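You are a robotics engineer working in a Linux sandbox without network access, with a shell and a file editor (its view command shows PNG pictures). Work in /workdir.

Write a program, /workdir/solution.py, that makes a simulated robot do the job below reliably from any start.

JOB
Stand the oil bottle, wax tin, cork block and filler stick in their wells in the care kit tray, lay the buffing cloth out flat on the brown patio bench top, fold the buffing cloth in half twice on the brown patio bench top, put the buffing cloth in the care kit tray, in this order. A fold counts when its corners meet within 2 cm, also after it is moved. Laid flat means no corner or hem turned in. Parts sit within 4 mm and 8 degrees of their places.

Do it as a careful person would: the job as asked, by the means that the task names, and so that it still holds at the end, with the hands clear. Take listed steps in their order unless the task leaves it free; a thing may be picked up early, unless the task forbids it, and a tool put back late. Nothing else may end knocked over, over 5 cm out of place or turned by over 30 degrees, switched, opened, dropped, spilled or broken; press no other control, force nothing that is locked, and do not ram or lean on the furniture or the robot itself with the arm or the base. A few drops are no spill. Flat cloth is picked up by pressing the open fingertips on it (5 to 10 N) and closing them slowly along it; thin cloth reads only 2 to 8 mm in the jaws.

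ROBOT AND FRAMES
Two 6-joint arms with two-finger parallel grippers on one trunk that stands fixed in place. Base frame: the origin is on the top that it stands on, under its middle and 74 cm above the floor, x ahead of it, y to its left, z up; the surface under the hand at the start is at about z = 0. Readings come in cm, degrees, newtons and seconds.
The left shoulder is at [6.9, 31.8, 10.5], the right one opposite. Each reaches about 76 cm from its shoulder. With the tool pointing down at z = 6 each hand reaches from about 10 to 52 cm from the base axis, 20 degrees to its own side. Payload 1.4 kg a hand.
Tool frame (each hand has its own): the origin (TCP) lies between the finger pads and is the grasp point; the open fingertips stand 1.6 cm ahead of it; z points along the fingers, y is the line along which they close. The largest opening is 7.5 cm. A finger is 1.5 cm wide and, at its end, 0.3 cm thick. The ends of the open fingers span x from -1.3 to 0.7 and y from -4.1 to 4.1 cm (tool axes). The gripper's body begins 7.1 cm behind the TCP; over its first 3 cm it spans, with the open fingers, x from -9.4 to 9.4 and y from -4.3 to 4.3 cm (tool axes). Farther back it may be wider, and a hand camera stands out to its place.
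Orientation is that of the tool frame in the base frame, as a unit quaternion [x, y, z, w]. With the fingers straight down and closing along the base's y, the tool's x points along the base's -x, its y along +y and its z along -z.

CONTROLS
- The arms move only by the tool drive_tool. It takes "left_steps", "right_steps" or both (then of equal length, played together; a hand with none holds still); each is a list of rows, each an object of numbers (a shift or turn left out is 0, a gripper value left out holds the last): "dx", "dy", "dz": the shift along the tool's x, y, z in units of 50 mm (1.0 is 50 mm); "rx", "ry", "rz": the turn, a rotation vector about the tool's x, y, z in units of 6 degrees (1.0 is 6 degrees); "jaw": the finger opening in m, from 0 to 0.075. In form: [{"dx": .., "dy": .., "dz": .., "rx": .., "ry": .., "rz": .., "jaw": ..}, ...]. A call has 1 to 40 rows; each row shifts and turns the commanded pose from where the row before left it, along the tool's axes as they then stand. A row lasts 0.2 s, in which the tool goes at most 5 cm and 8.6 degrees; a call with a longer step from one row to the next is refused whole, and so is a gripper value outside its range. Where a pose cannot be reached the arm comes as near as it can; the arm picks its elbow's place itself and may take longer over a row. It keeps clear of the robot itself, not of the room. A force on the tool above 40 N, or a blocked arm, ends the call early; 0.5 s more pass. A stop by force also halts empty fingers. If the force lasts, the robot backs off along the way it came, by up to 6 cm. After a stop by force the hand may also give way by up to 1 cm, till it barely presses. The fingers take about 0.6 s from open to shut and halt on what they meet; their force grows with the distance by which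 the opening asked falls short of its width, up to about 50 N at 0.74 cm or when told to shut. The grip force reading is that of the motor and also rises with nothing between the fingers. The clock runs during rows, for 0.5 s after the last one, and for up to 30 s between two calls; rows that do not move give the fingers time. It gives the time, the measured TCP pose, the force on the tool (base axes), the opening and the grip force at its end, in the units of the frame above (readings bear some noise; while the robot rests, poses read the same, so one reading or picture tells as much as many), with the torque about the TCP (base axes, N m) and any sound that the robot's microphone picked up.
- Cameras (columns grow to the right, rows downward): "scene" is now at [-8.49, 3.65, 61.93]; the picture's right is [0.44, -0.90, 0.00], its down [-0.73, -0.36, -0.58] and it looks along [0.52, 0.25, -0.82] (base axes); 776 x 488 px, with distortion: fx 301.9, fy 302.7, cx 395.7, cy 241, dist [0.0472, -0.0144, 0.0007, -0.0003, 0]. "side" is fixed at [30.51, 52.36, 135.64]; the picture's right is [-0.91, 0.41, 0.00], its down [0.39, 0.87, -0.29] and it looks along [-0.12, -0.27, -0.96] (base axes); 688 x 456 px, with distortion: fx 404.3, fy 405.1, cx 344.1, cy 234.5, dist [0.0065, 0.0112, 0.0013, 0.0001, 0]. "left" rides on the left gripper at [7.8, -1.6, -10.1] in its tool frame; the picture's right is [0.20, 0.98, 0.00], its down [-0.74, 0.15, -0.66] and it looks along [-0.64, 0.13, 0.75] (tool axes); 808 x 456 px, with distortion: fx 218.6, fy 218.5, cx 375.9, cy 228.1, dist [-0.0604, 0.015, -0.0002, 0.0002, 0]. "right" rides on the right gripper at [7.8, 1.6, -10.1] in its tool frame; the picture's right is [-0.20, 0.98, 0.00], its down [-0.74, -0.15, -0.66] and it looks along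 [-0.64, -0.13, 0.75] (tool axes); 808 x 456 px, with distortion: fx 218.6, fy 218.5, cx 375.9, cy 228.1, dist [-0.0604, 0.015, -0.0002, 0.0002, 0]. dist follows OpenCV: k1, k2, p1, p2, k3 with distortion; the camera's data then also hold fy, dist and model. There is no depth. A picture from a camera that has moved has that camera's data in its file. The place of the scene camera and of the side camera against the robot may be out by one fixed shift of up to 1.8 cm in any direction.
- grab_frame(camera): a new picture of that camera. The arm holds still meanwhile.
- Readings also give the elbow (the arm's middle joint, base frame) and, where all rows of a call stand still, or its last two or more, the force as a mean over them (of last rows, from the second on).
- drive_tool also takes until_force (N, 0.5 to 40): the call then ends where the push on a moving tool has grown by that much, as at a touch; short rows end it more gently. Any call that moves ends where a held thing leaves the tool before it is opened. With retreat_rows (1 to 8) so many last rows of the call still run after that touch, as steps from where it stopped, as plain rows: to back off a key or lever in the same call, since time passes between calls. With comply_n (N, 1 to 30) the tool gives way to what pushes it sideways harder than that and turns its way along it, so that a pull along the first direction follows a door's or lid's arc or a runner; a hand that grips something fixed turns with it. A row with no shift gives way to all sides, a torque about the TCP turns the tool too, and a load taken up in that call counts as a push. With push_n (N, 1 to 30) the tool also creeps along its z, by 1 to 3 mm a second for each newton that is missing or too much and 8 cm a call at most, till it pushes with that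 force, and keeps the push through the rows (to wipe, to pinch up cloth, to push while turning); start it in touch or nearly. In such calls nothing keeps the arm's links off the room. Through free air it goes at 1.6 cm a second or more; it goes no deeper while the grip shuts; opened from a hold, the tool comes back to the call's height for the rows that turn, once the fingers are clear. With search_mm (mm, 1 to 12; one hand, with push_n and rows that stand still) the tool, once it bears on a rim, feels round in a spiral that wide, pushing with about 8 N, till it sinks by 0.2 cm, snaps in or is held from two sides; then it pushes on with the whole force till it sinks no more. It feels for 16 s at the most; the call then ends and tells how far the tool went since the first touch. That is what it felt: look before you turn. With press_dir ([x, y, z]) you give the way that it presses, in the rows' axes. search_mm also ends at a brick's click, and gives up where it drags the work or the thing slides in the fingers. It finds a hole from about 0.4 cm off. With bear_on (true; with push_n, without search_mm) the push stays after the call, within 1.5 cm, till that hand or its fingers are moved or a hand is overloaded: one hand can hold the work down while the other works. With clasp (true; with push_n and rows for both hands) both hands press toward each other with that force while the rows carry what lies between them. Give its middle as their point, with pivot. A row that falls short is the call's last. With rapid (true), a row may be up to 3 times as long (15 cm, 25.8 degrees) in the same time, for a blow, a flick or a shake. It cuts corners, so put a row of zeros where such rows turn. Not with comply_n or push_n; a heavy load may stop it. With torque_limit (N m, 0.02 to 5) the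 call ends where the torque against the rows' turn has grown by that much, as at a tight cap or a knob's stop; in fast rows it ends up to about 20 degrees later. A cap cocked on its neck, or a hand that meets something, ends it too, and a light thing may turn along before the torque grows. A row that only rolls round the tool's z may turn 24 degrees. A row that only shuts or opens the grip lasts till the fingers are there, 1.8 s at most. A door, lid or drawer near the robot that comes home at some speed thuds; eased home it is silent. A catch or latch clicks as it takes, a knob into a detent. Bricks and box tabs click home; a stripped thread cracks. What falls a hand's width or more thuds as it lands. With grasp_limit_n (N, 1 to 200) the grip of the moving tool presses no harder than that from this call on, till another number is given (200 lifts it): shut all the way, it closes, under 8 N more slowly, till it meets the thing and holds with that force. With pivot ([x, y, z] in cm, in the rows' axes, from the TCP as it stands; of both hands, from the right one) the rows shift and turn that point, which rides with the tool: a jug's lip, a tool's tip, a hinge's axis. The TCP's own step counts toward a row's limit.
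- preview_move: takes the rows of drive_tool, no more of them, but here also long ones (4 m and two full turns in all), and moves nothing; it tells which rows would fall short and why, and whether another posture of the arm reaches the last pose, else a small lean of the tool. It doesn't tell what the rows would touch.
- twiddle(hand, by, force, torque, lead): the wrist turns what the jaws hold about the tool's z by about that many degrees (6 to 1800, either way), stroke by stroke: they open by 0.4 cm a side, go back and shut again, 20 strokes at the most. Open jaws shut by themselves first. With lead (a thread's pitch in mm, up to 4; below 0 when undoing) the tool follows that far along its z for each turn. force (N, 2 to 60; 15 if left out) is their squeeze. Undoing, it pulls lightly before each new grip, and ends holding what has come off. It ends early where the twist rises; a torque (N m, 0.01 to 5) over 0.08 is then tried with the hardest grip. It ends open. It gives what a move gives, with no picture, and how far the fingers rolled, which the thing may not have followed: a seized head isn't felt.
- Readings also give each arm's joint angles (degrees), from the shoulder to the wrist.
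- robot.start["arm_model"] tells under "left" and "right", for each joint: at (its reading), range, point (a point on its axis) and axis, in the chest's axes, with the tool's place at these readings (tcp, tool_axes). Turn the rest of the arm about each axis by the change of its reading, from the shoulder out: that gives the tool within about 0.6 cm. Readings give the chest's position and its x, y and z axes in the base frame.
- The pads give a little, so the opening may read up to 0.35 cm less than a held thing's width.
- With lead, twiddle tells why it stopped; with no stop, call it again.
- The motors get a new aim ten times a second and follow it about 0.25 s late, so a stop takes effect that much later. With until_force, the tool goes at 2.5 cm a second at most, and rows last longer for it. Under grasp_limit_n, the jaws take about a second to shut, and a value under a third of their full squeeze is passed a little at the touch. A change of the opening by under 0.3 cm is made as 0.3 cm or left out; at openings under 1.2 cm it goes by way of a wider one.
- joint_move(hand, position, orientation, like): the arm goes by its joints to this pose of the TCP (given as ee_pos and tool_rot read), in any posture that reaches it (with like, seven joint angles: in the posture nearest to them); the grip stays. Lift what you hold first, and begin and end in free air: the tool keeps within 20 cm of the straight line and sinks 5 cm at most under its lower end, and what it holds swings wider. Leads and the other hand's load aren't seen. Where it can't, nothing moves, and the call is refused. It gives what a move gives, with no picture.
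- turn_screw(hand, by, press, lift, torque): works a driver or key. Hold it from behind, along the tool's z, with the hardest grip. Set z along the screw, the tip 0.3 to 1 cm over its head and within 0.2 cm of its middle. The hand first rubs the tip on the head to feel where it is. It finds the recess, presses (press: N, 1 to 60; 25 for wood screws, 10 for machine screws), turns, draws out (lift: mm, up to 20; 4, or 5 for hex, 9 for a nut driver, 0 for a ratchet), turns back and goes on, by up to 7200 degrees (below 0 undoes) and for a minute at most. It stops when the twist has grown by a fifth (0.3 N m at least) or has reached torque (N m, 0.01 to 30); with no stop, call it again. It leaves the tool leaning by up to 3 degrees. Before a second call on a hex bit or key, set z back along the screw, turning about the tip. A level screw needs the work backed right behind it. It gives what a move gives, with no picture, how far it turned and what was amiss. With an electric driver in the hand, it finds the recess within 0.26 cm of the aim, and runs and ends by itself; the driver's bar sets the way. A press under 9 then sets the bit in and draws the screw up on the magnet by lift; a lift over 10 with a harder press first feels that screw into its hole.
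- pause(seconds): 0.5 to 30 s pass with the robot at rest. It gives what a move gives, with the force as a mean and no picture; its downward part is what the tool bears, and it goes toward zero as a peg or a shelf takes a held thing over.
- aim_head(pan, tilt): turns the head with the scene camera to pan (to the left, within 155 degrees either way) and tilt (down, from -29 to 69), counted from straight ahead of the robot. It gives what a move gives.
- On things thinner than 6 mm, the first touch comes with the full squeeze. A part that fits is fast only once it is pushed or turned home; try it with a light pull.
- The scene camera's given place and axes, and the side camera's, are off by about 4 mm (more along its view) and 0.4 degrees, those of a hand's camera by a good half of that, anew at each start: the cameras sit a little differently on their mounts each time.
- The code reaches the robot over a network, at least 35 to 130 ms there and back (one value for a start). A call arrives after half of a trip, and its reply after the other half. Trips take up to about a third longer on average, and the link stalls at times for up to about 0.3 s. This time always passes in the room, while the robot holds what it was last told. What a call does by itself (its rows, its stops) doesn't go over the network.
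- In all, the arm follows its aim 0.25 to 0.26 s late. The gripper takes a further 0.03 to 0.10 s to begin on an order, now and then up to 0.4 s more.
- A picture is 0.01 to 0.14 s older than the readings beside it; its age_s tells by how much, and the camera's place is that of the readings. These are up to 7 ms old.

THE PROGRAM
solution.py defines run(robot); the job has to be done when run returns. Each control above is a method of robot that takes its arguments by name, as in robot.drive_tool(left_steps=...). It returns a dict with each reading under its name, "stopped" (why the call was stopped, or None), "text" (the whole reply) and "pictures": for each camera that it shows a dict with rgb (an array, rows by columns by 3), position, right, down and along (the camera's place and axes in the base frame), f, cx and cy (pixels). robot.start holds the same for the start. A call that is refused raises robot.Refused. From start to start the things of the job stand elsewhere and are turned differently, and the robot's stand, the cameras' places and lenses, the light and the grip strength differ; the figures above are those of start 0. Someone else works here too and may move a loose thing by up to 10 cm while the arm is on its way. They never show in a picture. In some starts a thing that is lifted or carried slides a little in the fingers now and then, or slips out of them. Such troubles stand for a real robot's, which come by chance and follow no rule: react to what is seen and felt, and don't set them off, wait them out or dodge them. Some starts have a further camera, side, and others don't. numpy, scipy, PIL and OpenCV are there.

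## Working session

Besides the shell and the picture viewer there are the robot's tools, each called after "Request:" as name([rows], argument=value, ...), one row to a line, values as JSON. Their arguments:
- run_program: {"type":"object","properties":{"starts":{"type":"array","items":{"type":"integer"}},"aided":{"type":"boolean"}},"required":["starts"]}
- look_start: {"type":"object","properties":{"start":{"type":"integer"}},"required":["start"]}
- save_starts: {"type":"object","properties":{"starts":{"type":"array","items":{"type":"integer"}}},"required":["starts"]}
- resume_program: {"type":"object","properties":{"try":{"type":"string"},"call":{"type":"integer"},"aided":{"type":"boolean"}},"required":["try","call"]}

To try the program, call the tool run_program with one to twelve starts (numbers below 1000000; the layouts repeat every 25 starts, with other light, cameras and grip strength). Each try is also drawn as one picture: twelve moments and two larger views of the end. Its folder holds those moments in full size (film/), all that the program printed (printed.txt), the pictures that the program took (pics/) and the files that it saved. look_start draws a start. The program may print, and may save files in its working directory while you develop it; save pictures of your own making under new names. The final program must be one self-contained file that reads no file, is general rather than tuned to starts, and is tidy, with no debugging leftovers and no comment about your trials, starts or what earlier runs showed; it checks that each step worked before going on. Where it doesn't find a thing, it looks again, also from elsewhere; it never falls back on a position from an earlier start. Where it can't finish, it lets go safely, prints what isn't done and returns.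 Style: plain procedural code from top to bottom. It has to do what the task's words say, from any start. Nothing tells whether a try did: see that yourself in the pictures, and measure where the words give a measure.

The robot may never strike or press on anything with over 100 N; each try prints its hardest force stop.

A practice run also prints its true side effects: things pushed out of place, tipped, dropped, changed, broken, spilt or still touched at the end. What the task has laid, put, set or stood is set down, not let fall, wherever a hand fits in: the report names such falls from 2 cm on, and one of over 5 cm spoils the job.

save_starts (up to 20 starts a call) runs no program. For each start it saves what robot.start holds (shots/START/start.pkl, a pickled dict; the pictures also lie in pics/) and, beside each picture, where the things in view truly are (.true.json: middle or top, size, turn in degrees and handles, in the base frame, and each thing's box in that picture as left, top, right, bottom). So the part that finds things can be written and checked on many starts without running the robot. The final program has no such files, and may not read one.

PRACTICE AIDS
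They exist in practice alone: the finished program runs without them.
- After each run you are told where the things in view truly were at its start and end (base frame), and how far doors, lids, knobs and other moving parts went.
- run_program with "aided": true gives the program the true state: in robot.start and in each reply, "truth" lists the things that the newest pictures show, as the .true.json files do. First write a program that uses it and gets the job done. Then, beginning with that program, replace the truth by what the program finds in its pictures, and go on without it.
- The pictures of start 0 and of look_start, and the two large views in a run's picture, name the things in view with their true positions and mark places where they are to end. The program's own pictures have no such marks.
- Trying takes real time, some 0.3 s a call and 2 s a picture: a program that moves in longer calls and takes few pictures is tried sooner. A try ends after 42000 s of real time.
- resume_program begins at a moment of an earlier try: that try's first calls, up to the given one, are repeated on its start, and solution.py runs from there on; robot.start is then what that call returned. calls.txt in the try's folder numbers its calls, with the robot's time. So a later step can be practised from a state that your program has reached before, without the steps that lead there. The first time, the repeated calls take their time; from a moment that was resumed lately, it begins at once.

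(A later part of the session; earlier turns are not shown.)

```bash
cd /workdir; cat dev/dbg.py; cat dev/t69.py; cat dev/fake.py; cat dev/sum.sh; cat dev/v.sh
```

```text
"""dev helpers: truth, logging"""
import os,sys,pickle,time,core
from core import *
np.set_printoptions(precision=2,suppress=True,linewidth=200)
def start_no(): return int(os.getcwd().split('start')[-1])
LOGF=None
def log(*a):
    global LOGF
    if LOGF is None: LOGF=open('log.txt','w')
    print(*a,file=LOGF,flush=True)
class Spy:
    """wraps robot: remembers truth, keeps pictures"""
    def __init__(s,robot): s.r=robot; s.start=robot.start; s.Refused=robot.Refused; s.truth={t['name']:t for t in robot.start.get('truth') or []}; s.n=0; s.pics=[]; s.calls=0; s.t0=time.time(); s.cmd={h:read_pose(robot.start,h) for h in HANDS}; s.moves=[]
    def __getattr__(s,name):
        f=getattr(s.r,name)
        def g(**kw):
            r=f(**kw); s.calls+=1
            if name=='drive_tool':
                for h in HANDS:
                    if h+'_steps' not in kw: continue
                    Q=[]
                    for w in kw[h+'_steps']:
                        s.cmd[h]=compose(s.cmd[h],(5*np.array([w.get(k,0) for k in('dx','dy','dz')]),rot(6*np.array([w.get(k,0) for k in('rx','ry','rz')])))); Q.append(inverse(h,s.cmd[h]))
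                    if r['stopped']: s.cmd[h]=read_pose(r,h)
                    s.moves.append((h,Q,inverse(h,read_pose(r,h)),r['stopped'],s.calls))
            if name=='grab_frame':
                s.n+=1; s.truth.update({t['name']:t for t in r.get('truth') or []}); s.seen=[t['name'] for t in r.get('truth') or []]
            elif r.get('stopped'): log('STOPPED',name,r['stopped'][:170])
            elif name=='drive_tool' and 'out of reach' in r['text']: log('SHORT',[l for l in r['text'].splitlines() if 'out of reach' in l],[np.round(r[h+'_ee_pos']).tolist() for h in HANDS],[np.round(r[h+'_joint angles']).tolist() for h in HANDS])
            return r
        return g
_look=core.look
def look(job,camera,tag=''):
    v=_look(job,camera); v.cam=camera; v.tag=tag; v.truth=dict(job.robot.truth); v.reading={k:x for k,x in job.reading.items() if k not in('pictures','text','truth','arm_model')}; v.arms={h:job.q[h].copy() for h in HANDS}
    w=SimpleNamespace(**vars(v)); os.makedirs('v',exist_ok=True); w.file=f'v/{len(job.robot.pics):03d}.png'; cv2.imwrite(w.file,v.rgb,[cv2.IMWRITE_PNG_COMPRESSION,1]); w.rgb=None; w.hidden=np.packbits(v.hidden); w.call=job.robot.calls
    job.robot.pics.append(w); return v
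core.look=look
def dump(job):
    job.trace=job.hook=None
    pickle.dump((SimpleNamespace(**{k:v for k,v in vars(job).items() if k!='robot'}),job.robot.pics),open('views.pkl','wb'))
def load(run,keep=None):
    job,V=pickle.load(open(f'/workdir/runs/{run}/views.pkl','rb')); V=[v for v in V if not keep or keep(v)]; job.trace=print
    for v in V:
        v.rgb=cv2.imread(f'/workdir/runs/{run}/{v.file}') if hasattr(v,'file') else cv2.imdecode(v.png,1); v.hidden=np.unpackbits(v.hidden)[:v.rgb[:,:,0].size].reshape(v.rgb.shape[:2])>0
    return job,V
def keep(job,name): pickle.dump(SimpleNamespace(**{k:v for k,v in vars(job).items() if k not in('robot','reading','trace','hook')}),open(f'job_{name}.pkl','wb')); log('KEEP',name,'calls',job.robot.calls,'t',job.reading['time'])
def restore(robot,run,name):
    job=pickle.load(open(f'/workdir/runs/{run}/job_{name}.pkl','rb')); job.robot=robot; job.trace=log; job.failed_spots=[]; job.hook=lambda name:cloth(job,'h '+name); note(job,robot.start); job.load=getattr(job,'load',dict.fromkeys(HANDS,np.zeros((0,3)))); return job
def miss(job,hand,pose):
    p,R=tool(job,hand); return p-pose[0],rotvec(R@pose[1].T)
def cloth(job,tag,cam='scene'):
    look(job,cam,tag); return truth_log(job,tag)
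def truth_log(job,tag):
    t=job.robot.truth['buffing cloth']; C=np.array(t['own_corners'])
    log('CLOTH',tag,'' if 'buffing cloth' in job.robot.seen else 'STALE',C.tolist(),t['lies_open'],'t',job.reading['time'],'calls',job.robot.calls)
    return C
def tag(job,name): job.robot.pics[-1].tag=name
def spread(C): return round(max(norm(a[:2]-b[:2]) for a in C for b in C),1)
def wrap_fn(name,after=None,before=None):
    f=getattr(core,name)
    def g(*a,**k):
        if before: before(*a,**k)
        r=f(*a,**k)
        if after: after(r,*a,**k)
        return r
    setattr(core,name,g); globals()[name]=g
def _take(job,shape,spots,**k):
    [v for v in job.robot.pics if v.cam=='scene'][-1].spots=spots
wrap_fn('take',before=_take)
def _pinched(r,job,spots,*a,**k):
    for h,p in spots.items(): log('  pinch',h,tip_of(p)[:2].round(1),'yaw',round(heading(p[1][:,1])-90),'tilt',round(math.degrees(math.acos(-p[1][2,2]))),'off',(tip_of(tool(job,h))-tip_of(p)).round(1),'w',width(job,h))
wrap_fn('pinch',_pinched)
def _pressed(r,job,spots,force,*a,**k):
    log('  press',force,*[((tip_of(tool(job,h))-tip_of(p)).round(1),job.reading[h+'_force']) for h,p in spots.items()])
wrap_fn('press',_pressed)
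def true_parts(job,seated=True):
    for part in PARTS:
        job.places[part.name]=compose(job.tray,(at_height(part.seat,.6),np.eye(3)))

def parts_from_truth(job):
    for part in PARTS:
        for n,t in job.robot.truth.items():
            if n.endswith(part.name): job.places[part.name]=(at_height(t['centre'],t['foot_top_z'][0]),rot_z(t['yaw']+90))
def state(job,name):
    shape=see_cloth(job); t=job.robot.truth['buffing cloth']['lies_open']; tag(job,f'{name} {t} {shape.cover:.2f}'); C=truth_log(job,name)
    if shape.cover>.7 or name[0]!='s':
        q=four_sides(shape); log('  quad',q.corners.round(1).tolist(),'sides',q.sides.round(1),'gaps',q.gaps.round(1)); shape.quad=q
    if name[0]!='s':
        D=np.linalg.norm(C[:,None]-C,axis=-1); log('  pairs',np.sort(D[np.triu_indices(4,1)]).round(1))
    return shape,t
def guarded(f):
    def run(robot):
        import traceback
        box=[]
        try: f(Spy(robot),box)
        except Exception as e: log('FAILED',traceback.format_exc()[-900:])
        finally:
            if box: dump(box[0])
    return run
def end_job(robot,run):
    job=pickle.load(open(f'/workdir/runs/{run}/views.pkl','rb'))[0]; job.robot=robot; job.trace=log; note(job,robot.start); return job
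def corners(job): return np.array(job.robot.truth['buffing cloth']['own_corners'])
def closeup(job,hand,point,tag,yaw=None,z=7):
    yaw=bearing(hand,point) if yaw is None else yaw
    p=at_height(np.array(point[:2])-3*direction(yaw),z)
    travel(job,{hand:nearest_pose(job,hand,p,attitude(yaw,10),job.q[hand])},{hand:7.5}); note(job,job.robot.pause(seconds=.5)); look(job,hand,tag); return truth_log(job,tag)
def dist(job,tag,cam='scene'):
    C=cloth(job,tag,cam); log('  d01 d12 d23 d30 d02 d13',[float(round(norm(C[i]-C[j]),1)) for i,j in ((0,1),(1,2),(2,3),(3,0),(0,2),(1,3))]); return C
def take_at(job,pts,yaws=None):
    spots={h:pinch_pose(job,h,np.array(p[:2]),(yaws or {}).get(h,0)) for h,p in pts.items()}
    travel(job,{h:above(p,4) for h,p in spots.items()},dict.fromkeys(spots,4)); pinch(job,spots); return spots
def rapid(job,hands,offsets):
    rows={}
    for h in hands:
        base=job.command[h]; poses=[base]+[(base[0]+np.array(o[:3],float),rot(np.array(o[3:6] if len(o)>3 else (0,0,0),float))@base[1]) for o in offsets]
        rows[h]=[row_between(a,b) for a,b in zip(poses,poses[1:])]; job.command[h]=poses[-1]
    drive(job,rows,rapid=True)
def jshake(job,hands,dqs):
    rows={}
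    for h in hands:
        q=inverse(h,job.command[h]); poses=[job.command[h]]+[forward(h,q+np.array(d,float)) for d in dqs]
        rows[h]=[row_between(a,b) for a,b in zip(poses,poses[1:])]; job.command[h]=poses[-1]
    t=job.reading['time']; drive(job,rows,rapid=True); log('  shake took',round(job.reading['time']-t,1),len(dqs),[l for l in job.reading['text'].split('\n') if 'reach' in l or 'stop' in l])
def variant():
    import fcntl
    with open('/workdir/dev/queue.txt','r+') as f:
        fcntl.flock(f,fcntl.LOCK_EX); L=f.read().splitlines(); f.seek(0); f.truncate(); f.write('\n'.join(L[1:]))
    log('VARIANT',L[0]); return SimpleNamespace(**eval('dict(%s)'%L[0]))
def flat108(robot,box):
    job=restore(robot,'042_start108','parts'); box.append(job)
    travel(job,{h:above(rest_pose(job,h),1) for h in HANDS})
    return job,state(job,'s5')[0]
def pairs(job,tag,cam='scene',P=((0,1),(3,2))):
    look(job,cam,tag); C=corners(job); log('PAIRS',tag,*[(C[j]-C[i]).round(1) for i,j in P],'z',C[:,2],'tips',*[tip_of(tool(job,h)).round(1) for h in HANDS],'w',[width(job,h) for h in HANDS],'' if 'buffing cloth' in job.robot.seen else 'STALE'); return C
def move_tips(job,routes,axes,step=2.5): carry(job,routes,axes,step)
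def half108(robot,box,run='052_start108'):
    job=end_job(robot,run); box.append(job); job.hook=lambda n:None
    job.command={h:read_pose(robot.start,h) for h in HANDS}
    for k in range(2): travel(job,{h:above(rest_pose(job,h),1-k) for h in HANDS})
    return job,state(job,'f1')[0]
LIMIT=[1150]
def hooks(job):
    job.trace=log; count=itertools.count()
    def hook(name,shape=None):
        if shape is None: look(job,'scene')
        t=job.robot.truth['buffing cloth']; C=np.array(t['own_corners']); D=np.sort(np.linalg.norm(C[:,None]-C,axis=-1)[np.triu_indices(4,1)]).round(1); k=next(count)
        s=f"@{k} {name} call {job.robot.calls} t {job.reading['time']:.0f} open {t['lies_open']}"+('' if 'buffing cloth' in job.robot.seen else ' STALE')
        if shape is not None:
            s+=f' cover {shape.cover:.2f}'
            if name!='flat' or shape.cover>.75: q=four_sides(shape); s+=f' sides {q.sides.round(1)} gaps {q.gaps.round(1)}'
            pickle.dump(SimpleNamespace(**{k:v for k,v in vars(job).items() if k not in('robot','reading','trace','hook')}),open(f'job_{job.robot.calls}.pkl','wb'))
        if name!='flat': s+=f' pairs {D} w {[width(job,h) for h in HANDS]}'
        if name=='flat' and job.reading['time']>LIMIT[0]: log(s); raise KeyError('time')
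        log(s); log('   C',C.tolist()); [v for v in job.robot.pics if v.cam=='scene'][-1].tag=f"{name}{k} {t['lies_open']}"
    job.hook=hook
def resume(robot,box,run,call):
    job=pickle.load(open(f'/workdir/runs/{run}/job_{call}.pkl','rb')); job.robot=robot; job.aim=getattr(job,'aim',dict.fromkeys(HANDS,np.zeros(3))); job.edge=getattr(job,'edge',job.tray[0][0]+29.5); note(job,robot.start); box.append(job); hooks(job); return job
from fake import *
import traceback
def rect(c,a,l,b): return [np.array(c)+sx*b/2*direction(a)+sy*l/2*direction(a+90) for sx,sy in ((1,1),(-1,1),(-1,-1),(1,-1))]
for tray in ((27.5,12),(32.5,12),(32.5,22)):
    job=fake_job(); job.robot.Refused=KeyError; job.tray=(np.array([*tray,0.]),np.eye(3)); true_parts(job); job.trace=lambda *a:None; dbg.log=lambda *a:None
    lane=left_lane(job); print('TRAY',tray,lane); f=job.robot
    S=[shape_of(rect((34,lane-15.5),0,35,17.5)),shape_of(rect((37,-21),-65,35,17.5)),shape_of(rect((33,-19),0,17.5,17.5)),shape_of(rect((tray[0]-4,tray[1]-25.8),5,17.5,17.5)),shape_of(rect((tray[0]-4,tray[1]),0,17.5,17.5))]
    def see(job): park(job); return S.pop(0)
    core.see_cloth=see; core.hem_balance=lambda *a:0; core.width=lambda job,h:max(.4,job.reading[h+'_width']); core.look_towards=lambda *a:SimpleNamespace(rgb=np.zeros((9,9,3),np.uint8)); core.follow_tray=lambda *a:0; core.cloth_shape=lambda *a:S.pop(0)
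    def rep(n):
        R=np.concatenate(f.rows); print(' ',n,'calls',len(f.rows),'t',round(f.t),'gap',R[:,6].min().round(1),'clear',R[:,7:9].min(0).round(1),'tilt',R[:,9:].max(0).round(),R[R[:,7].argmin(),:3],R[R[:,8].argmin(),3:6]); f.rows.clear()
    try:
        flat=shape_of(rect((38.5,lane-15.5),3,35,35)); park(job); smooth_out(job,flat,four_sides(flat)); rep('smooth'); park(job)
        s=core.fold_once(job,flat); rep('fold1'); s=core.fold_again(job,s); rep('fold2'); job.trace=print; core.stow(job,s); rep('stow')
    except Exception: print(traceback.format_exc()[-700:])
"""kinematic stand-in for the robot"""
from dbg import *
class Fake:
    def __init__(s,job):
        s.cmd={h:forward(h,job.q[h]) for h in HANDS}; s.q={h:job.q[h].copy() for h in HANDS}; s.w={h:4. for h in HANDS}; s.t=0; s.calls=0; s.rows=[]; s.pics=[SimpleNamespace(cam='scene')]; s.job=job; s.worst={}
        job.command=dict(s.cmd); job.robot=s; note(job,s.read())
    def read(s):
        r={'text':'','time':s.t,'stopped':None,'head pan, tilt':np.zeros(2)}
        for h,side in zip(HANDS,(-1,1)):
            q=s.q[h]; r[h+'_joint angles']=[side*q[0],q[1],0,q[2]+90,q[3]+90,90-side*q[4],-side*q[5]]; r[h+'_width']=s.w[h]; r[h+'_force']=[0,0,0]
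            r[h+'_ee_pos']=forward(h,q)[0]; r[h+'_tool_rot']=Rotation.from_matrix(forward(h,q)[1]).as_quat()
        return r
    def pause(s,seconds): s.t+=seconds; return s.read()
    def drive_tool(s,left_steps=None,right_steps=None,**k):
        n=len(left_steps or right_steps); s.calls+=1; s.t+=.5+.2*n; rows=[]
        for i in range(n):
            for h,st in zip(HANDS,(left_steps,right_steps)):
                if st:
                    w=st[i]; s.cmd[h]=compose(s.cmd[h],(5*np.array([w.get(k,0) for k in('dx','dy','dz')]),rot(6*np.array([w.get(k,0) for k in('rx','ry','rz')]))))
                    if 'jaw' in w: s.w[h]=max(.24,100*w['jaw'])
            for h in HANDS:
                c=inverse(h,s.cmd[h])
                if c is None: print('BEYOND',h,s.cmd[h][0])
                else: s.q[h]=c-np.clip(c-s.q[h],-FRICTION_LAG,FRICTION_LAG)
            q=s.q; P={h:true_pose(s.job,h,q[h]) for h in HANDS}
            rows.append(np.r_[tip_of(P['left']),tip_of(P['right']),arm_gap(s.job,q),[clearance(s.job,h,[P[h]],s.w[h])[0] for h in HANDS],[math.degrees(math.acos(min(1,-P[h][1][2,2]))) for h in HANDS]])
        s.rows.append(np.array(rows)); return s.read()
def shape_of(poly,cell=.2):
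    ground=grid_points((-25,75),(-75,100),cell,.2); mask=np.zeros(ground.shape[:2],np.uint8)
    cv2.fillPoly(mask,[np.round((np.array(poly)-ground[0,0,:2])/cell).astype(np.int32)[:,::-1]],1)
    contour=cv2.findContours(mask,cv2.RETR_EXTERNAL,cv2.CHAIN_APPROX_NONE)[0][0]; points=ground[mask>0][:,:2]
    return SimpleNamespace(outline=ground[contour[:,0,1],contour[:,0,0],:2],points=points,middle=points.mean(0),cover=len(points)*(cell/35)**2,cell=cell,origin=ground[0,0,:2],level=.2,depth=cv2.distanceTransform(mask,cv2.DIST_L2,5)*cell)
def fake_job(run='033_start3'):
    job=pickle.load(open(f'/workdir/runs/{run}/job_parts.pkl','rb')); job.failed_spots=[]; job.trace=print; job.hook=lambda *a:None; Fake(job); return job
core.stretch=lambda job:hands_apart(job)
core.aim_by_cloth=lambda *a:None; core.cloth_reach=lambda *a:[17.5,17.5]
import dbg; dbg.log=print
#!/bin/bash
for f in /workdir/runs/$1*/log.txt; do echo "== $(dirname $f | sed 's/.*\///') parts $(grep DONE $f | tail -1 | cut -d' ' -f4-) : $(grep '^@.* flat' $f | sed 's/.*open \([0-9.]*\).*/\1/' | tr '\n' ' ')"; grep -e '^@' $f | grep -B1 -e ' hang ' | head -1 | cut -c1-150;  grep -e '^@' -e TROUBLE -e FAILED -e Error -e Stopped -e balance $f | grep -v '^@.* flat' | uniq -c | sed 's/^ *1 //' | cut -c1-190; done
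#!/bin/bash
for r in "$@"; do grep -v "  press\|^aim\|^   C\|^order\|^@0\|^start\|^  File\|^    \|^Traceback" /workdir/runs/${r}_*/log.txt | sed 's/vs near-top: near-bot, far-bot, far-top//; s/array//g; s/; the commanded.*//; s/STOPPED drive_tool stopped/STOP/; s/: the held thing left the tool//' | cut -c1-170; done
```

```bash
cd /workdir; cat dev/src/20_hand.py dev/src/62_parts.py dev/src/64_stand.py
```

```text
# --------------------------------------------------------------------------- the hand's shape


def box_corners(xs, ys, zs):
    return np.array([(x, y, z) for x in xs for y in ys for z in zs], float)


def finger_corners(side, opening):
    """The corners of a finger in the tool's frame: four at its tip, then four at its root."""
    inner = side * opening / 2
    return np.r_[box_corners((-1.2, 0.6), (inner, inner + side * 0.35), (1.6,)),
                 box_corners((-6.2, 1.8), (inner, inner + side * 2.1), (-6.6,))]


def hide_hand(view, mount, opening):
    """Mark the pixels that show the camera's own gripper."""
    body = box_corners((-9.4, 1.2), (-6.0, 6.0), (-7.1, -9.0))
    mask = np.zeros(view.hidden.shape, np.uint8)
    for corners in (finger_corners(1, opening), finger_corners(-1, opening), body):
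        cv2.fillConvexPoly(mask, cv2.convexHull(project(view, corners, mount).astype(np.int32)), 1)
    view.hidden = cv2.dilate(mask, np.ones((17, 17))) > 0
    view.hidden[int(project(view, body, mount)[:, 1].min()) + 40:] = True


def hand_points(job, hand, opening):
    """Points all over the fingers, what they hold, the gripper's body and its camera, in the tool's frame."""
    points = [job.load[hand], box_corners(np.linspace(-9.4, 1.2, 7), np.linspace(-4.8, 4.8, 7), (-7.1, -10.0, -13.0)),
              box_corners((-8.0, -4.4, -0.8), (-3.5, 0.0, 3.5), (-16.0, -19.0)),
              job.mount[hand][0] + box_corners(*[(-1.7, 0.0, 1.7)] * 3)]
    for side in (-1, 1):
        tip, root = finger_corners(side, opening).reshape(2, 4, 3)
        for share in np.linspace(0, 1, 8):
            level = tip + (root - tip) * share
            points += [level, (level[:2] + level[2:]) / 2]
    return np.concatenate(points)


def distance_to(thing, points):
    """How far points are from a thing: a cylinder or a box, with its pose at the middle of its foot."""
    local = (points - thing.pose[0]) @ thing.pose[1]
    if len(thing.size) == 1:
        beyond = np.stack([np.linalg.norm(local[..., :2], axis=-1) - thing.size[0],
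                           np.abs(local[..., 2] - thing.height / 2) - thing.height / 2], -1)
    else:
        beyond = np.abs(local) - (*thing.size, thing.height)
    return np.linalg.norm(np.maximum(beyond, 0), axis=-1) + np.minimum(beyond.max(-1), 0)


def obstacles(job):
    """The camera's pole, the arms' feet, the tray's walls and the parts as far as they are known, these with a berth."""
    things = [SimpleNamespace(pose=(at_height(centre, 0), np.eye(3)), size=(radius,), height=height) for centre, radius, height in (
        ((0, 0), 2.5, 70.0), ((0, 0), 5.0, 14.0), (ARM_BASE["left"], 6.1, 17.0), (ARM_BASE["right"], 6.1, 17.0))]
    things += [SimpleNamespace(pose=compose(job.tray, (at_height(centre, 0), np.eye(3))), size=half, height=TRAY_HEIGHT)
               for centre, half in TRAY_WALLS if job.tray]
    return things + [SimpleNamespace(pose=job.places[part.name], size=np.add(part.size, 0.4), height=part.height + 0.5)
                     for part in PARTS if part.name in job.places]


def wrist_motor(q, pose):
    """The middle of the motor that stands out from the wrist."""
    return place_points(pose, -TOOL_OFFSET) + rot_z(q[0]) @ rot_y(sum(q[1:4])) @ (5.6, 0, -0.9)


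def clearance(job, hand, poses, opening):
    """The least distance between the hand and the things around, for each of these poses."""
    points = hand_points(job, hand, opening)
    may_touch = (points[:, 2] > -3) & (np.arange(len(points)) >= len(job.load[hand]))
    points = np.array([place_points(pose, points) for pose in poses])
    joints = [inverse(hand, pose) for pose in poses]
    motors = np.array([pose[0] + 30 * UP if q is None else wrist_motor(q, pose) for q, pose in zip(joints, poses)])
    return np.min([points[:, ~may_touch, 2].min(1)] + [np.minimum(distance_to(thing, points).min(1), distance_to(thing, motors) - 3.4)
                                                       for thing in obstacles(job)], axis=0)


def arm_gap(job, q):
    """The room between the two arms at these joint angles, each taken as a string of balls."""
    radii, clouds = np.r_[[5.0] * 7, 7.0, 6.5, 5.5, [4.5] * 3, 3.7, 4.2, 4.2, 4.0, 3.7, 2.6, 2.2], []
    for hand in HANDS:
        elbow, wrist, pose = chain(hand, q[hand])
        gripper = [(-4.4, 0, -16.6), (-4.4, 0, -12.1), (-4.4, 0, -8.1), (-2, 0, -4.1), (0, 0, 0), job.mount[hand][0]]
        clouds.append(np.r_[np.linspace(ARM_BASE[hand] + SHOULDER_OUT * rot_z(q[hand][0])[:, 0], elbow, 7),
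                            np.linspace(elbow, wrist, 7)[1:], [wrist_motor(q[hand], pose)], place_points(pose, gripper)])
    return (np.linalg.norm(clouds[0][:, None] - clouds[1], axis=-1) - radii[:, None] - radii).min()
# --------------------------------------------------------------------------- planning how to move a part


def seat_pose(job, part):
    return compose(job.tray, (at_height(part.seat, TRAY_FLOOR), np.eye(3)))


def is_seated(job, part):
    place = job.places[part.name]
    return norm(place[0] - seat_pose(job, part)[0]) < 0.6 and place[1][2, 2] > math.cos(math.radians(7))


def above(pose, height):
    return pose[0] + height * UP, pose[1]


def backed_off(pose, distance):
    return pose[0] - distance * pose[1][:, 2], pose[1]


def grip_pose(part, place, spin, pitch):
    """The tool's pose with the middle of the pads on a part's axis; spin and pitch are in the part's own frame."""
    axes = attitude(spin, pitch)
    pad, lowest = axes @ (-0.3, 0, max(0.7, 2.05 - part.size[-1])), (finger_corners(1, 0) @ axes.T)[:, 2].min()
    return compose(place, (np.array([-pad[0], -pad[1], part.grip - lowest]), axes))


def way_out(part, pitch):
    """How far the open hand has to back off from a grip to be clear of the part."""
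    cosine, sine = np.abs(direction(pitch))
    return (part.height - part.grip) * cosine + part.size[0] * sine + 2.0


def best_grip(job, hand, part, place, side, pitch, slack):
    """The cost and spin of the roomiest grip on a part at a place, of those that the arm can take and lift.

    side tells across which of a block's sides the jaws close, slack how much wider than the part they open.
    """
    askew = (0, 12, -12) if slack > RELEASE_SLACK else (0,)
    spins = [(spin, 0) for spin in range(0, 360, 12)] if len(part.size) == 1 else [
        (90 * side + turn + off, abs(off) / 2) for turn in (0, 180) for off in askew]
    opening, options = min(7.5, 2 * part.size[-1 - side] + slack), []
    for spin, cost in spins:
        pose = grip_pose(part, place, spin, pitch)
        poses = [pose, (pose[0] + at_height(direction(bearing(hand, pose[0])), 5), pose[1]),
                 *(backed_off(pose, share * way_out(part, pitch)) for share in (0.5, 1))]
        lowest = min(place_points(pose, finger_corners(way, opening))[:, 2].min() for way in (1, -1))
        if lowest > ground_level(job, pose[0]) % TRAY_HEIGHT - 0.25 and all(joints_for(job, hand, pose, 5) is not None for pose in poses):
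            room = clearance(job, hand, poses, opening).min()
            if room > 0.05:
                tilt, roll = math.degrees(math.acos(min(1.0, -pose[1][2, 2]))), joints_for(job, hand, pose)[5]
                options.append((cost + 4 / min(room + 0.6, 3) + (roll / 70) ** 2 + (tilt / 23) ** 2, spin))
    return min(options, default=(math.inf, None))


def plan_move(job, part, place, goals):
    """The easiest way for one hand to take a part from its place to one of these poses, or None."""
    plans = []
    pitches = range(-20, 45, 4) if place[1][2, 2] > 0.7 else [way * pitch for way in (1, -1) for pitch in range(42, 133, 6)]
    for hand, side, pitch in itertools.product(HANDS, range(len(part.size)), pitches):
        cost, spin = best_grip(job, hand, part, place, side, pitch, min(GRIP_SLACK, 2 * part.size[-1]))
        for goal in goals if spin is not None else ():
            goal_cost, goal_spin = best_grip(job, hand, part, goal, side, pitch, RELEASE_SLACK)
            if goal_spin is not None:
                tried = sum(old.hand == hand and abs(old.pitch - pitch) < 5 for old in job.failed_plans)
                plans.append(SimpleNamespace(
                    cost=cost + goal_cost + side + 1.5 * tried, hand=hand, span=2 * part.size[-1 - side], place=place, spin=spin, pitch=pitch,
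                    goal=goal, goal_axes=grip_pose(part, goal, goal_spin, pitch)[1], way_out=way_out(part, pitch)))
    return min(plans, key=lambda plan: plan.cost, default=None)


def free_spots(job):
    """Points of the bench with much room round them, near enough for both arms."""
    spots = grid_points((24, 38), (-21, 0), 3).reshape(-1, 3)
    room = np.min([distance_to(thing, spots) for thing in obstacles(job)], axis=0)
    return spots[np.argsort(np.linalg.norm(spots - ARM_BASE["left"], axis=1) - 4 * np.minimum(room, 9))[:2]]


def plan_part(job, part):
    """The next move for a part: into its well if that is easy, else to a handier place on the bench."""
    place = job.places.pop(part.name)
    plan = plan_move(job, part, place, [seat_pose(job, part)]) if place[1][2, 2] > 0.7 else None
    if not plan or plan.cost > 11.5:
        spots = free_spots(job)
        turns = (0,) if len(part.size) == 1 else (0, 45, -45)
        plan = (plan_move(job, part, place, [(spot, rot_z(bearing("left", spot) + turn)) for spot in spots for turn in turns]) or plan
                or plan_move(job, part, place, [lying_pose(part, spots[0], yaw) for yaw in (30, 210)]))
    job.places[part.name] = place
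    if not plan:
        raise Trouble("it is out of reach")
    return plan
# --------------------------------------------------------------------------- standing the parts in their wells


def lift(job, hand, height):
    carry(job, {hand: [tip_of(tool(job, hand)) + height * UP]}, step=1.5)


def refit(job, view, part, place, shift, tilt, turn):
    """A part's pose and its agreement with a picture, searched about a place on the ground."""
    middle = place_points(place, UP * part.height / 2)
    return fit_part(job, view, part, place, (middle, np.eye(3)), (shift, shift, min(shift, 0.4), tilt, tilt, turn))


def pick(job, part, plan):
    """Look at the part from just above it, grip it and lift it; gives its pose in the tool's frame."""
    hand, opening = plan.hand, min(7.5, plan.span + min(GRIP_SLACK, 2 * part.size[-1]))
    hover = backed_off(grip_pose(part, plan.place, plan.spin, plan.pitch), plan.way_out)
    travel(job, {hand: backed_off(hover, 1)}, {hand: opening})
    come_to(job, {hand: hover})
    view = look(job, hand)
    place, agreement = max((refit(job, view, part, plan.place, shift, 0.5, 3) for shift in (0.4, 0.8)), key=lambda fit: fit[1])
    job.trace("hover", round(agreement, 2), place[0] - plan.place[0])
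    if agreement < 0.45:
        raise Trouble(f"the {part.name} isn't where it was")
    pose = grip_pose(part, place, plan.spin, plan.pitch)
    come_to(job, {hand: backed_off(pose, 2.0)})
    come_to(job, {hand: pose})
    set_jaws(job, {hand: [plan.span + 0.6, plan.span + 0.6, 0]}, grasp_limit_n=GRIP_FORCE)
    if abs(width(job, hand) - plan.span) > 0.7:
        raise Trouble(f"the fingers missed the {part.name}")
    grip = compose(invert(tool(job, hand)), (place[0], place[1] @ rot_z(wrap(plan.spin, 90) * (len(part.size) == 2))))
    grip[0][1] = 0
    del job.places[part.name]
    job.load[hand] = place_points(grip, part_hull(part))
    lift(job, hand, 4.5)
    return see_held(job, hand, part, grip)


def see_held(job, hand, part, grip):
    """The pose of a held part in the tool's frame: near to what it was, unless it has clearly slid or swung."""
    view, frame = look(job, hand), tool(job, hand)
    pads = backed_off(frame, -0.5)[0], rot_z(heading(frame[1][:, 1]) - 90)
    fits = [(*fit_part(job, view, part, compose(frame, grip), pads, spread), doubt) for spread, doubt in (
        ((0.15, 0.1, 0.12, 0.6, 0.8, 1), 0), ((0.3, 0.18, 0.3, 1.2, 1.5, 1), 0.06),
        ((0.2, 0.15, 0.9, 0.8, 1.5, 1), 0.1), ((0.2, 0.15, 0.2, 0.8, 12, 1), 0.18))]
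    pose, agreement, _ = max(fits, key=lambda fit: fit[1] - fit[2])
    job.trace("held", np.array([fit[1] for fit in fits]), place_points(invert(frame), pose[0]) - grip[0], rotvec(frame[1].T @ pose[1] @ grip[1].T))
    if agreement < 0.34 or width(job, hand) < part.size[-1]:
        raise Trouble(f"the {part.name} doesn't show between the fingers")
    grip = compose(invert(frame), pose)
    job.load[hand] = place_points(grip, part_hull(part))
    return grip


def see_seat(job, hand, part, grip):
    """Where a held part's seat is by the hand's camera, in that arm's own reckoning."""
    view = look(job, hand)
    hide_part(view, part, compose(tool(job, hand), grip))
    for other in PARTS:
        if other.name in job.places:
            hide_part(view, other, job.places[other.name])
    believed = view.pose
    if not fit_to_tray(view, job.tray, (0.5, 0.7)):
        raise Trouble("the tray isn't where it was")
    return compose(believed, compose(invert(view.pose), seat_pose(job, part)))


def release(job, plan):
    """Open the fingers a little and back off from the part that they held."""
    hand, pose = plan.hand, tool(job, plan.hand)
    set_jaws(job, {hand: [plan.span + RELEASE_SLACK] * 3})
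    job.load[hand] = np.zeros((0, 3))
    glide(job, {hand: [backed_off(pose, plan.way_out)]}, 1.0)


def tool_over(part, goal, grip, axes):
    """The tool's pose that puts a part, held with this grip, at a goal, with the tool as near to these axes as can be."""
    turn = heading(goal[1].T @ axes[:, 1]) - heading(grip[1][1])
    turn = turn if len(part.size) == 1 else 180 * round(turn / 180)
    return compose((goal[0], goal[1] @ rot_z(turn)), invert(grip))


def set_down(job, part, plan, grip):
    """Put a held part down on the bench."""
    hand = plan.hand
    travel(job, {hand: above(tool_over(part, plan.goal, grip, plan.goal_axes), 5)})
    pose = tool_over(part, plan.goal, see_held(job, hand, part, grip), plan.goal_axes)
    come_to(job, {hand: above(pose, 1.5)})
    glide(job, {hand: [above(pose, -0.6)]}, 0.8)
    release(job, plan)
    job.places[part.name] = plan.goal


def lower(job, hand, pose):
    """Take a part down to its seat, circling a little if it bears on the rim; tells whether it got there."""
    def height():
        job.trace("down", tool(job, hand)[0] - pose[0])
        return (tool(job, hand)[0] - pose[0])[2]

    glide(job, {hand: [above(pose, 0.4)]}, 0.6)
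    for radius in (0.2, 0.4):
        if height() > 1.1:
            ring = [at_height(radius * direction(angle), 0.3) for angle in range(0, 360, 45)] + [0.3 * UP]
            follow(job, {hand: [must_reach(job, hand, (pose[0] + offset, pose[1])) for offset in ring]})
    if height() < 1.35:
        glide(job, {hand: [above(pose, -0.4)]}, 0.6)
    return height() < 0.9


def insert(job, part, plan, grip):
    """Bring a held part over its well, line the two up by the hand's camera and lower it in."""
    hand, lip = plan.hand, RACK_TOP - TRAY_FLOOR
    for short, high in ((12, 6), (16, 8), (8, 8), (14, 8)):
        # The grip is checked short of the well, whose rim could be taken for the part's foot.
        position, axes = above(tool_over(part, plan.goal, grip, plan.goal_axes), high)
        travel(job, {hand: within_reach(job, hand, (position - at_height(short * direction(bearing(hand, position)), 0), axes))})
        grip = see_held(job, hand, part, grip)
        travel(job, {hand: above(tool_over(part, plan.goal, grip, plan.goal_axes), 5)})
        for height in (lip + 1.6, lip + 0.7, lip + 0.5, None):
            seat = see_seat(job, hand, part, grip)
            pose = tool_over(part, seat, grip, plan.goal_axes)
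            off = place_points(invert(seat), compose(tool(job, hand), grip)[0])
            job.trace("off", off, rotvec(seat[1].T @ tool(job, hand)[1] @ grip[1]))
            if height is None or (norm(off[:2]) < 0.16 and off[2] < lip + 1.0):
                break
            come_to(job, {hand: above(pose, height)})
        if lower(job, hand, pose):
            release(job, plan)
            job.places[part.name] = seat_pose(job, part)
            return
        lift(job, hand, 6)
    raise Trouble(f"the {part.name} doesn't go into its well")


def follow_tray(job, view):
    """Keep track of the tray, should it have been moved."""
    for part in PARTS:
        if part.name in job.places:
            hide_part(view, part, job.places[part.name])
    seen_from = view.pose
    match = fit_to_tray(view, job.tray, (0.5, 0.5), (6, 4, 3, 2))
    view.pose = seen_from
    tray = tray_in_view(match, job.tray) if match else spot_tray(view)
    view.hidden[:] = False
    if not tray:
        raise Trouble("the tray isn't in sight")
    job.trace("tray", tray[0] - job.tray[0])
    for part in PARTS:
        if part.name in job.places and is_seated(job, part):
            job.places[part.name] = compose(tray, compose(invert(job.tray), job.places[part.name]))
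    job.tray = tray


def find_part(job, view, part):
    """A part's pose in a picture: where it was last known, else in its well, else anywhere; or None."""
    for guess in filter(None, (job.places.get(part.name), seat_pose(job, part))):
        place, agreement = refit(job, view, part, guess, 0.15, 0.5, 2)
        score = likeness(job, view, bench_colours(job, view), part, place[0][None], place[1], 1)[0]
        job.trace("known", part.name, round(agreement, 2), round(score, 2))
        if agreement > 0.5 and score > 0.25:
            return place
    return spot_part(job, view, part) or (spot_part(job, view, part, lying=True) if len(part.size) == 1 else None)


def survey(job, needed):
    """Look where the tray and the parts are now; if the needed one doesn't show, look from elsewhere."""
    park(job)
    view = look_towards(job, (42, 10))
    follow_tray(job, view)
    places = {part.name: find_part(job, view, part) for part in PARTS}
    for target in ((35, -25), (35, 35)):
        places[needed.name] = places[needed.name] or find_part(job, look_towards(job, target), needed)
    job.places = {name: place for name, place in places.items() if place}
    if needed.name not in job.places:
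        raise Trouble(f"the {needed.name} isn't in sight")


def let_go_safely(job, plan):
    """After a mishap, put down what the hand still holds on a free spot, and get the hand clear."""
    hand = plan.hand
    if len(job.load[hand]) and width(job, hand) > 1:
        lift(job, hand, 7)
        spot = free_spots(job)[0]
        axes = rot_z(bearing(hand, spot) - bearing(hand, tool(job, hand)[0])) @ tool(job, hand)[1]
        load = job.load[hand] @ axes.T
        pose = spot - at_height(load.mean(0), load[:, 2].min()), axes
        travel(job, {hand: within_reach(job, hand, above(pose, 5))})
        carry(job, {hand: [tip_of(above(pose, -0.6))]}, {hand: axes}, 0.8)
    job.load[hand] = np.zeros((0, 3))
    set_jaws(job, {hand: [max(width(job, hand), min(7.5, plan.span + RELEASE_SLACK))] * 3})
    carry(job, {hand: [tip_of(backed_off(tool(job, hand), plan.way_out))]}, step=1.5)


def stand_in_well(job, part):
    """Move a part till it is seen to stand in its well."""
    plan, problem, job.failed_plans = None, "it keeps coming out", []
    for _ in range(12):
        try:
            if plan:
                job.failed_plans.append(plan)
                let_go_safely(job, plan)
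            plan = None
            survey(job, part)
            if is_seated(job, part):
                return
            plan = plan_part(job, part)
            direct = norm(plan.goal[0] - seat_pose(job, part)[0]) < 1
            job.trace("plan", part.name, direct, plan.hand, round(plan.cost, 1), plan.pitch, plan.spin, plan.span, plan.place[0], plan.place[1][:, 2])
            (insert if direct else set_down)(job, part, plan, pick(job, part, plan))
            plan = None
        except Trouble as trouble:
            job.trace("TROUBLE", trouble)
            problem = trouble
    raise Trouble(f"the {part.name} isn't in its well: {problem}")
```

```bash
cd /workdir; grep -h "robot's body" runs/11[5-7]*/log.txt | grep SHORT | cut -c1-330 | head -20; grep -c "robot's body" runs/11[5-7]*/log.txt | grep -v ':0'
```

```text
SHORT ["right hand out of reach, approached as far as the arm can: row 1 (row 1: the arm would meet the robot's body; short by 0.9 cm and 2.0 degrees)"] [[17.0, -12.0, 2.0], [21.0, -37.0, 2.0]] [[70.0, 37.0, 0.0, 78.0, 61.0, 90.0, 78.0], [-18.0, -9.0, 0.0, 138.0, 52.0, 90.0, -21.0]]
SHORT ["right hand out of reach, approached as far as the arm can: row 1 (row 1: the arm would meet the robot's body; short by 0.6 cm and 2.0 degrees)"] [[17.0, -12.0, 2.0], [21.0, -37.0, 2.0]] [[70.0, 37.0, 0.0, 78.0, 61.0, 90.0, 78.0], [-18.0, -9.0, 0.0, 138.0, 52.0, 90.0, -21.0]]
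SHORT ["right hand out of reach, approached as far as the arm can: row 1 (row 1: the arm would meet the robot's body; short by 0.7 cm and 2.0 degrees)"] [[17.0, -12.0, 2.0], [21.0, -37.0, 2.0]] [[70.0, 37.0, 0.0, 78.0, 61.0, 90.0, 78.0], [-18.0, -9.0, 0.0, 138.0, 52.0, 90.0, -21.0]]
SHORT ["right hand out of reach, approached as far as the arm can: row 1 (row 1: the arm would meet the robot's body; short by 0.5 cm and 2.0 degrees)"] [[17.0, -12.0, 2.0], [21.0, -37.0, 2.0]] [[70.0, 38.0, 0.0, 79.0, 61.0, 90.0, 77.0], [-18.0, -9.0, 0.0, 138.0, 52.0, 90.0, -21.0]]
SHORT ["right hand out of reach, approached as far as the arm can: row 1 (row 1: the arm would meet the robot's body; short by 0.5 cm and 2.0 degrees)"] [[17.0, -12.0, 2.0], [21.0, -37.0, 2.0]] [[70.0, 39.0, 0.0, 78.0, 62.0, 90.0, 78.0], [-18.0, -9.0, 0.0, 138.0, 52.0, 90.0, -21.0]]
SHORT ["right hand out of reach, approached as far as the arm can: row 1 (row 1: the arm would meet the robot's body; short by 0.6 cm and 2.0 degrees)"] [[17.0, -12.0, 2.0], [21.0, -37.0, 2.0]] [[70.0, 38.0, 0.0, 79.0, 60.0, 90.0, 78.0], [-18.0, -9.0, 0.0, 138.0, 52.0, 90.0, -21.0]]
SHORT ["right hand out of reach, approached as far as the arm can: row 1 (row 1: the arm would meet the robot's body; short by 0.5 cm and 2.0 degrees)"] [[17.0, -12.0, 2.0], [21.0, -37.0, 2.0]] [[70.0, 38.0, 0.0, 79.0, 60.0, 90.0, 78.0], [-18.0, -9.0, 0.0, 138.0, 52.0, 90.0, -21.0]]
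SHORT ["right hand out of reach, approached as far as the arm can: row 1 (row 1: the arm would meet the robot's body; short by 0.5 cm and 2.0 degrees)"] [[17.0, -12.0, 2.0], [21.0, -37.0, 2.0]] [[70.0, 39.0, 0.0, 77.0, 62.0, 91.0, 78.0], [-18.0, -9.0, 0.0, 138.0, 52.0, 90.0, -21.0]]
SHORT ["right hand out of reach, approached as far as the arm can: row 3 (row 3: the arm would meet the robot's body; short by 0.4 cm and 0.0 degrees)"] [[23.0, -28.0, 4.0], [20.0, -37.0, 3.0]] [[75.0, 58.0, 0.0, 44.0, 42.0, 101.0, 19.0], [-26.0, -10.0, 0.0, 136.0, 55.0, 90.0, 2.0]]
SHORT ["right hand out of reach, approached as far as the arm can: row 16 (row 16: the arm would meet the robot's body; short by 0.5 cm and 0.0 degrees)"] [[21.0, -4.0, 4.0], [20.0, -32.0, 4.0]] [[60.0, 24.0, 0.0, 94.0, 57.0, 89.0, 61.0], [-1.0, -6.0, 0.0, 133.0, 62.0, 92.0, -12.0]]
SHORT ["right hand out of reach, approached as far as the arm can: row 1 (row 1: the arm would meet the robot's body; short by 0.8 cm and 0.0 degrees)"] [[20.0, -4.0, 3.0], [21.0, -33.0, 3.0]] [[70.0, 30.0, 0.0, 88.0, 59.0, 89.0, -20.0], [-10.0, -6.0, 0.0, 134.0, 58.0, 91.0, -6.0]]
SHORT ["right hand out of reach, approached as far as the arm can: row 1 (row 1: the arm would meet the robot's body; short by 0.7 cm and 0.0 degrees)"] [[21.0, -4.0, 3.0], [21.0, -31.0, 3.0]] [[60.0, 26.0, 0.0, 94.0, 56.0, 89.0, 60.0], [-6.0, -7.0, 0.0, 134.0, 58.0, 89.0, -2.0]]
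SHORT ["right hand out of reach, approached as far as the arm can: row 5 (row 5: the arm would meet the robot's body; short by 0.3 cm and 1.0 degrees)"] [[24.0, -2.0, 2.0], [21.0, -30.0, 2.0]] [[56.0, 30.0, 0.0, 90.0, 59.0, 92.0, 51.0], [-4.0, -5.0, 0.0, 135.0, 56.0, 88.0, -1.0]]
SHORT ["right hand out of reach, approached as far as the arm can: row 3 (row 3: the arm would meet the robot's body; short by 0.4 cm and 0.0 degrees)"] [[19.0, -3.0, 2.0], [20.0, -27.0, 2.0]] [[61.0, 21.0, 0.0, 103.0, 52.0, 89.0, 72.0], [8.0, -9.0, 0.0, 139.0, 54.0, 88.0, 7.0]]
SHORT ["right hand out of reach, approached as far as the arm can: row 3 (row 3: the arm would meet the robot's body; short by 0.4 cm and 1.0 degrees)"] [[21.0, -3.0, 2.0], [22.0, -28.0, 2.0]] [[59.0, 26.0, 0.0, 96.0, 54.0, 89.0, 55.0], [6.0, -9.0, 0.0, 138.0, 53.0, 89.0, 5.0]]
runs/115_start131/log.txt:10
runs/117_start140/log.txt:6
runs/117_start141/log.txt:2
runs/117_start145/log.txt:4
```

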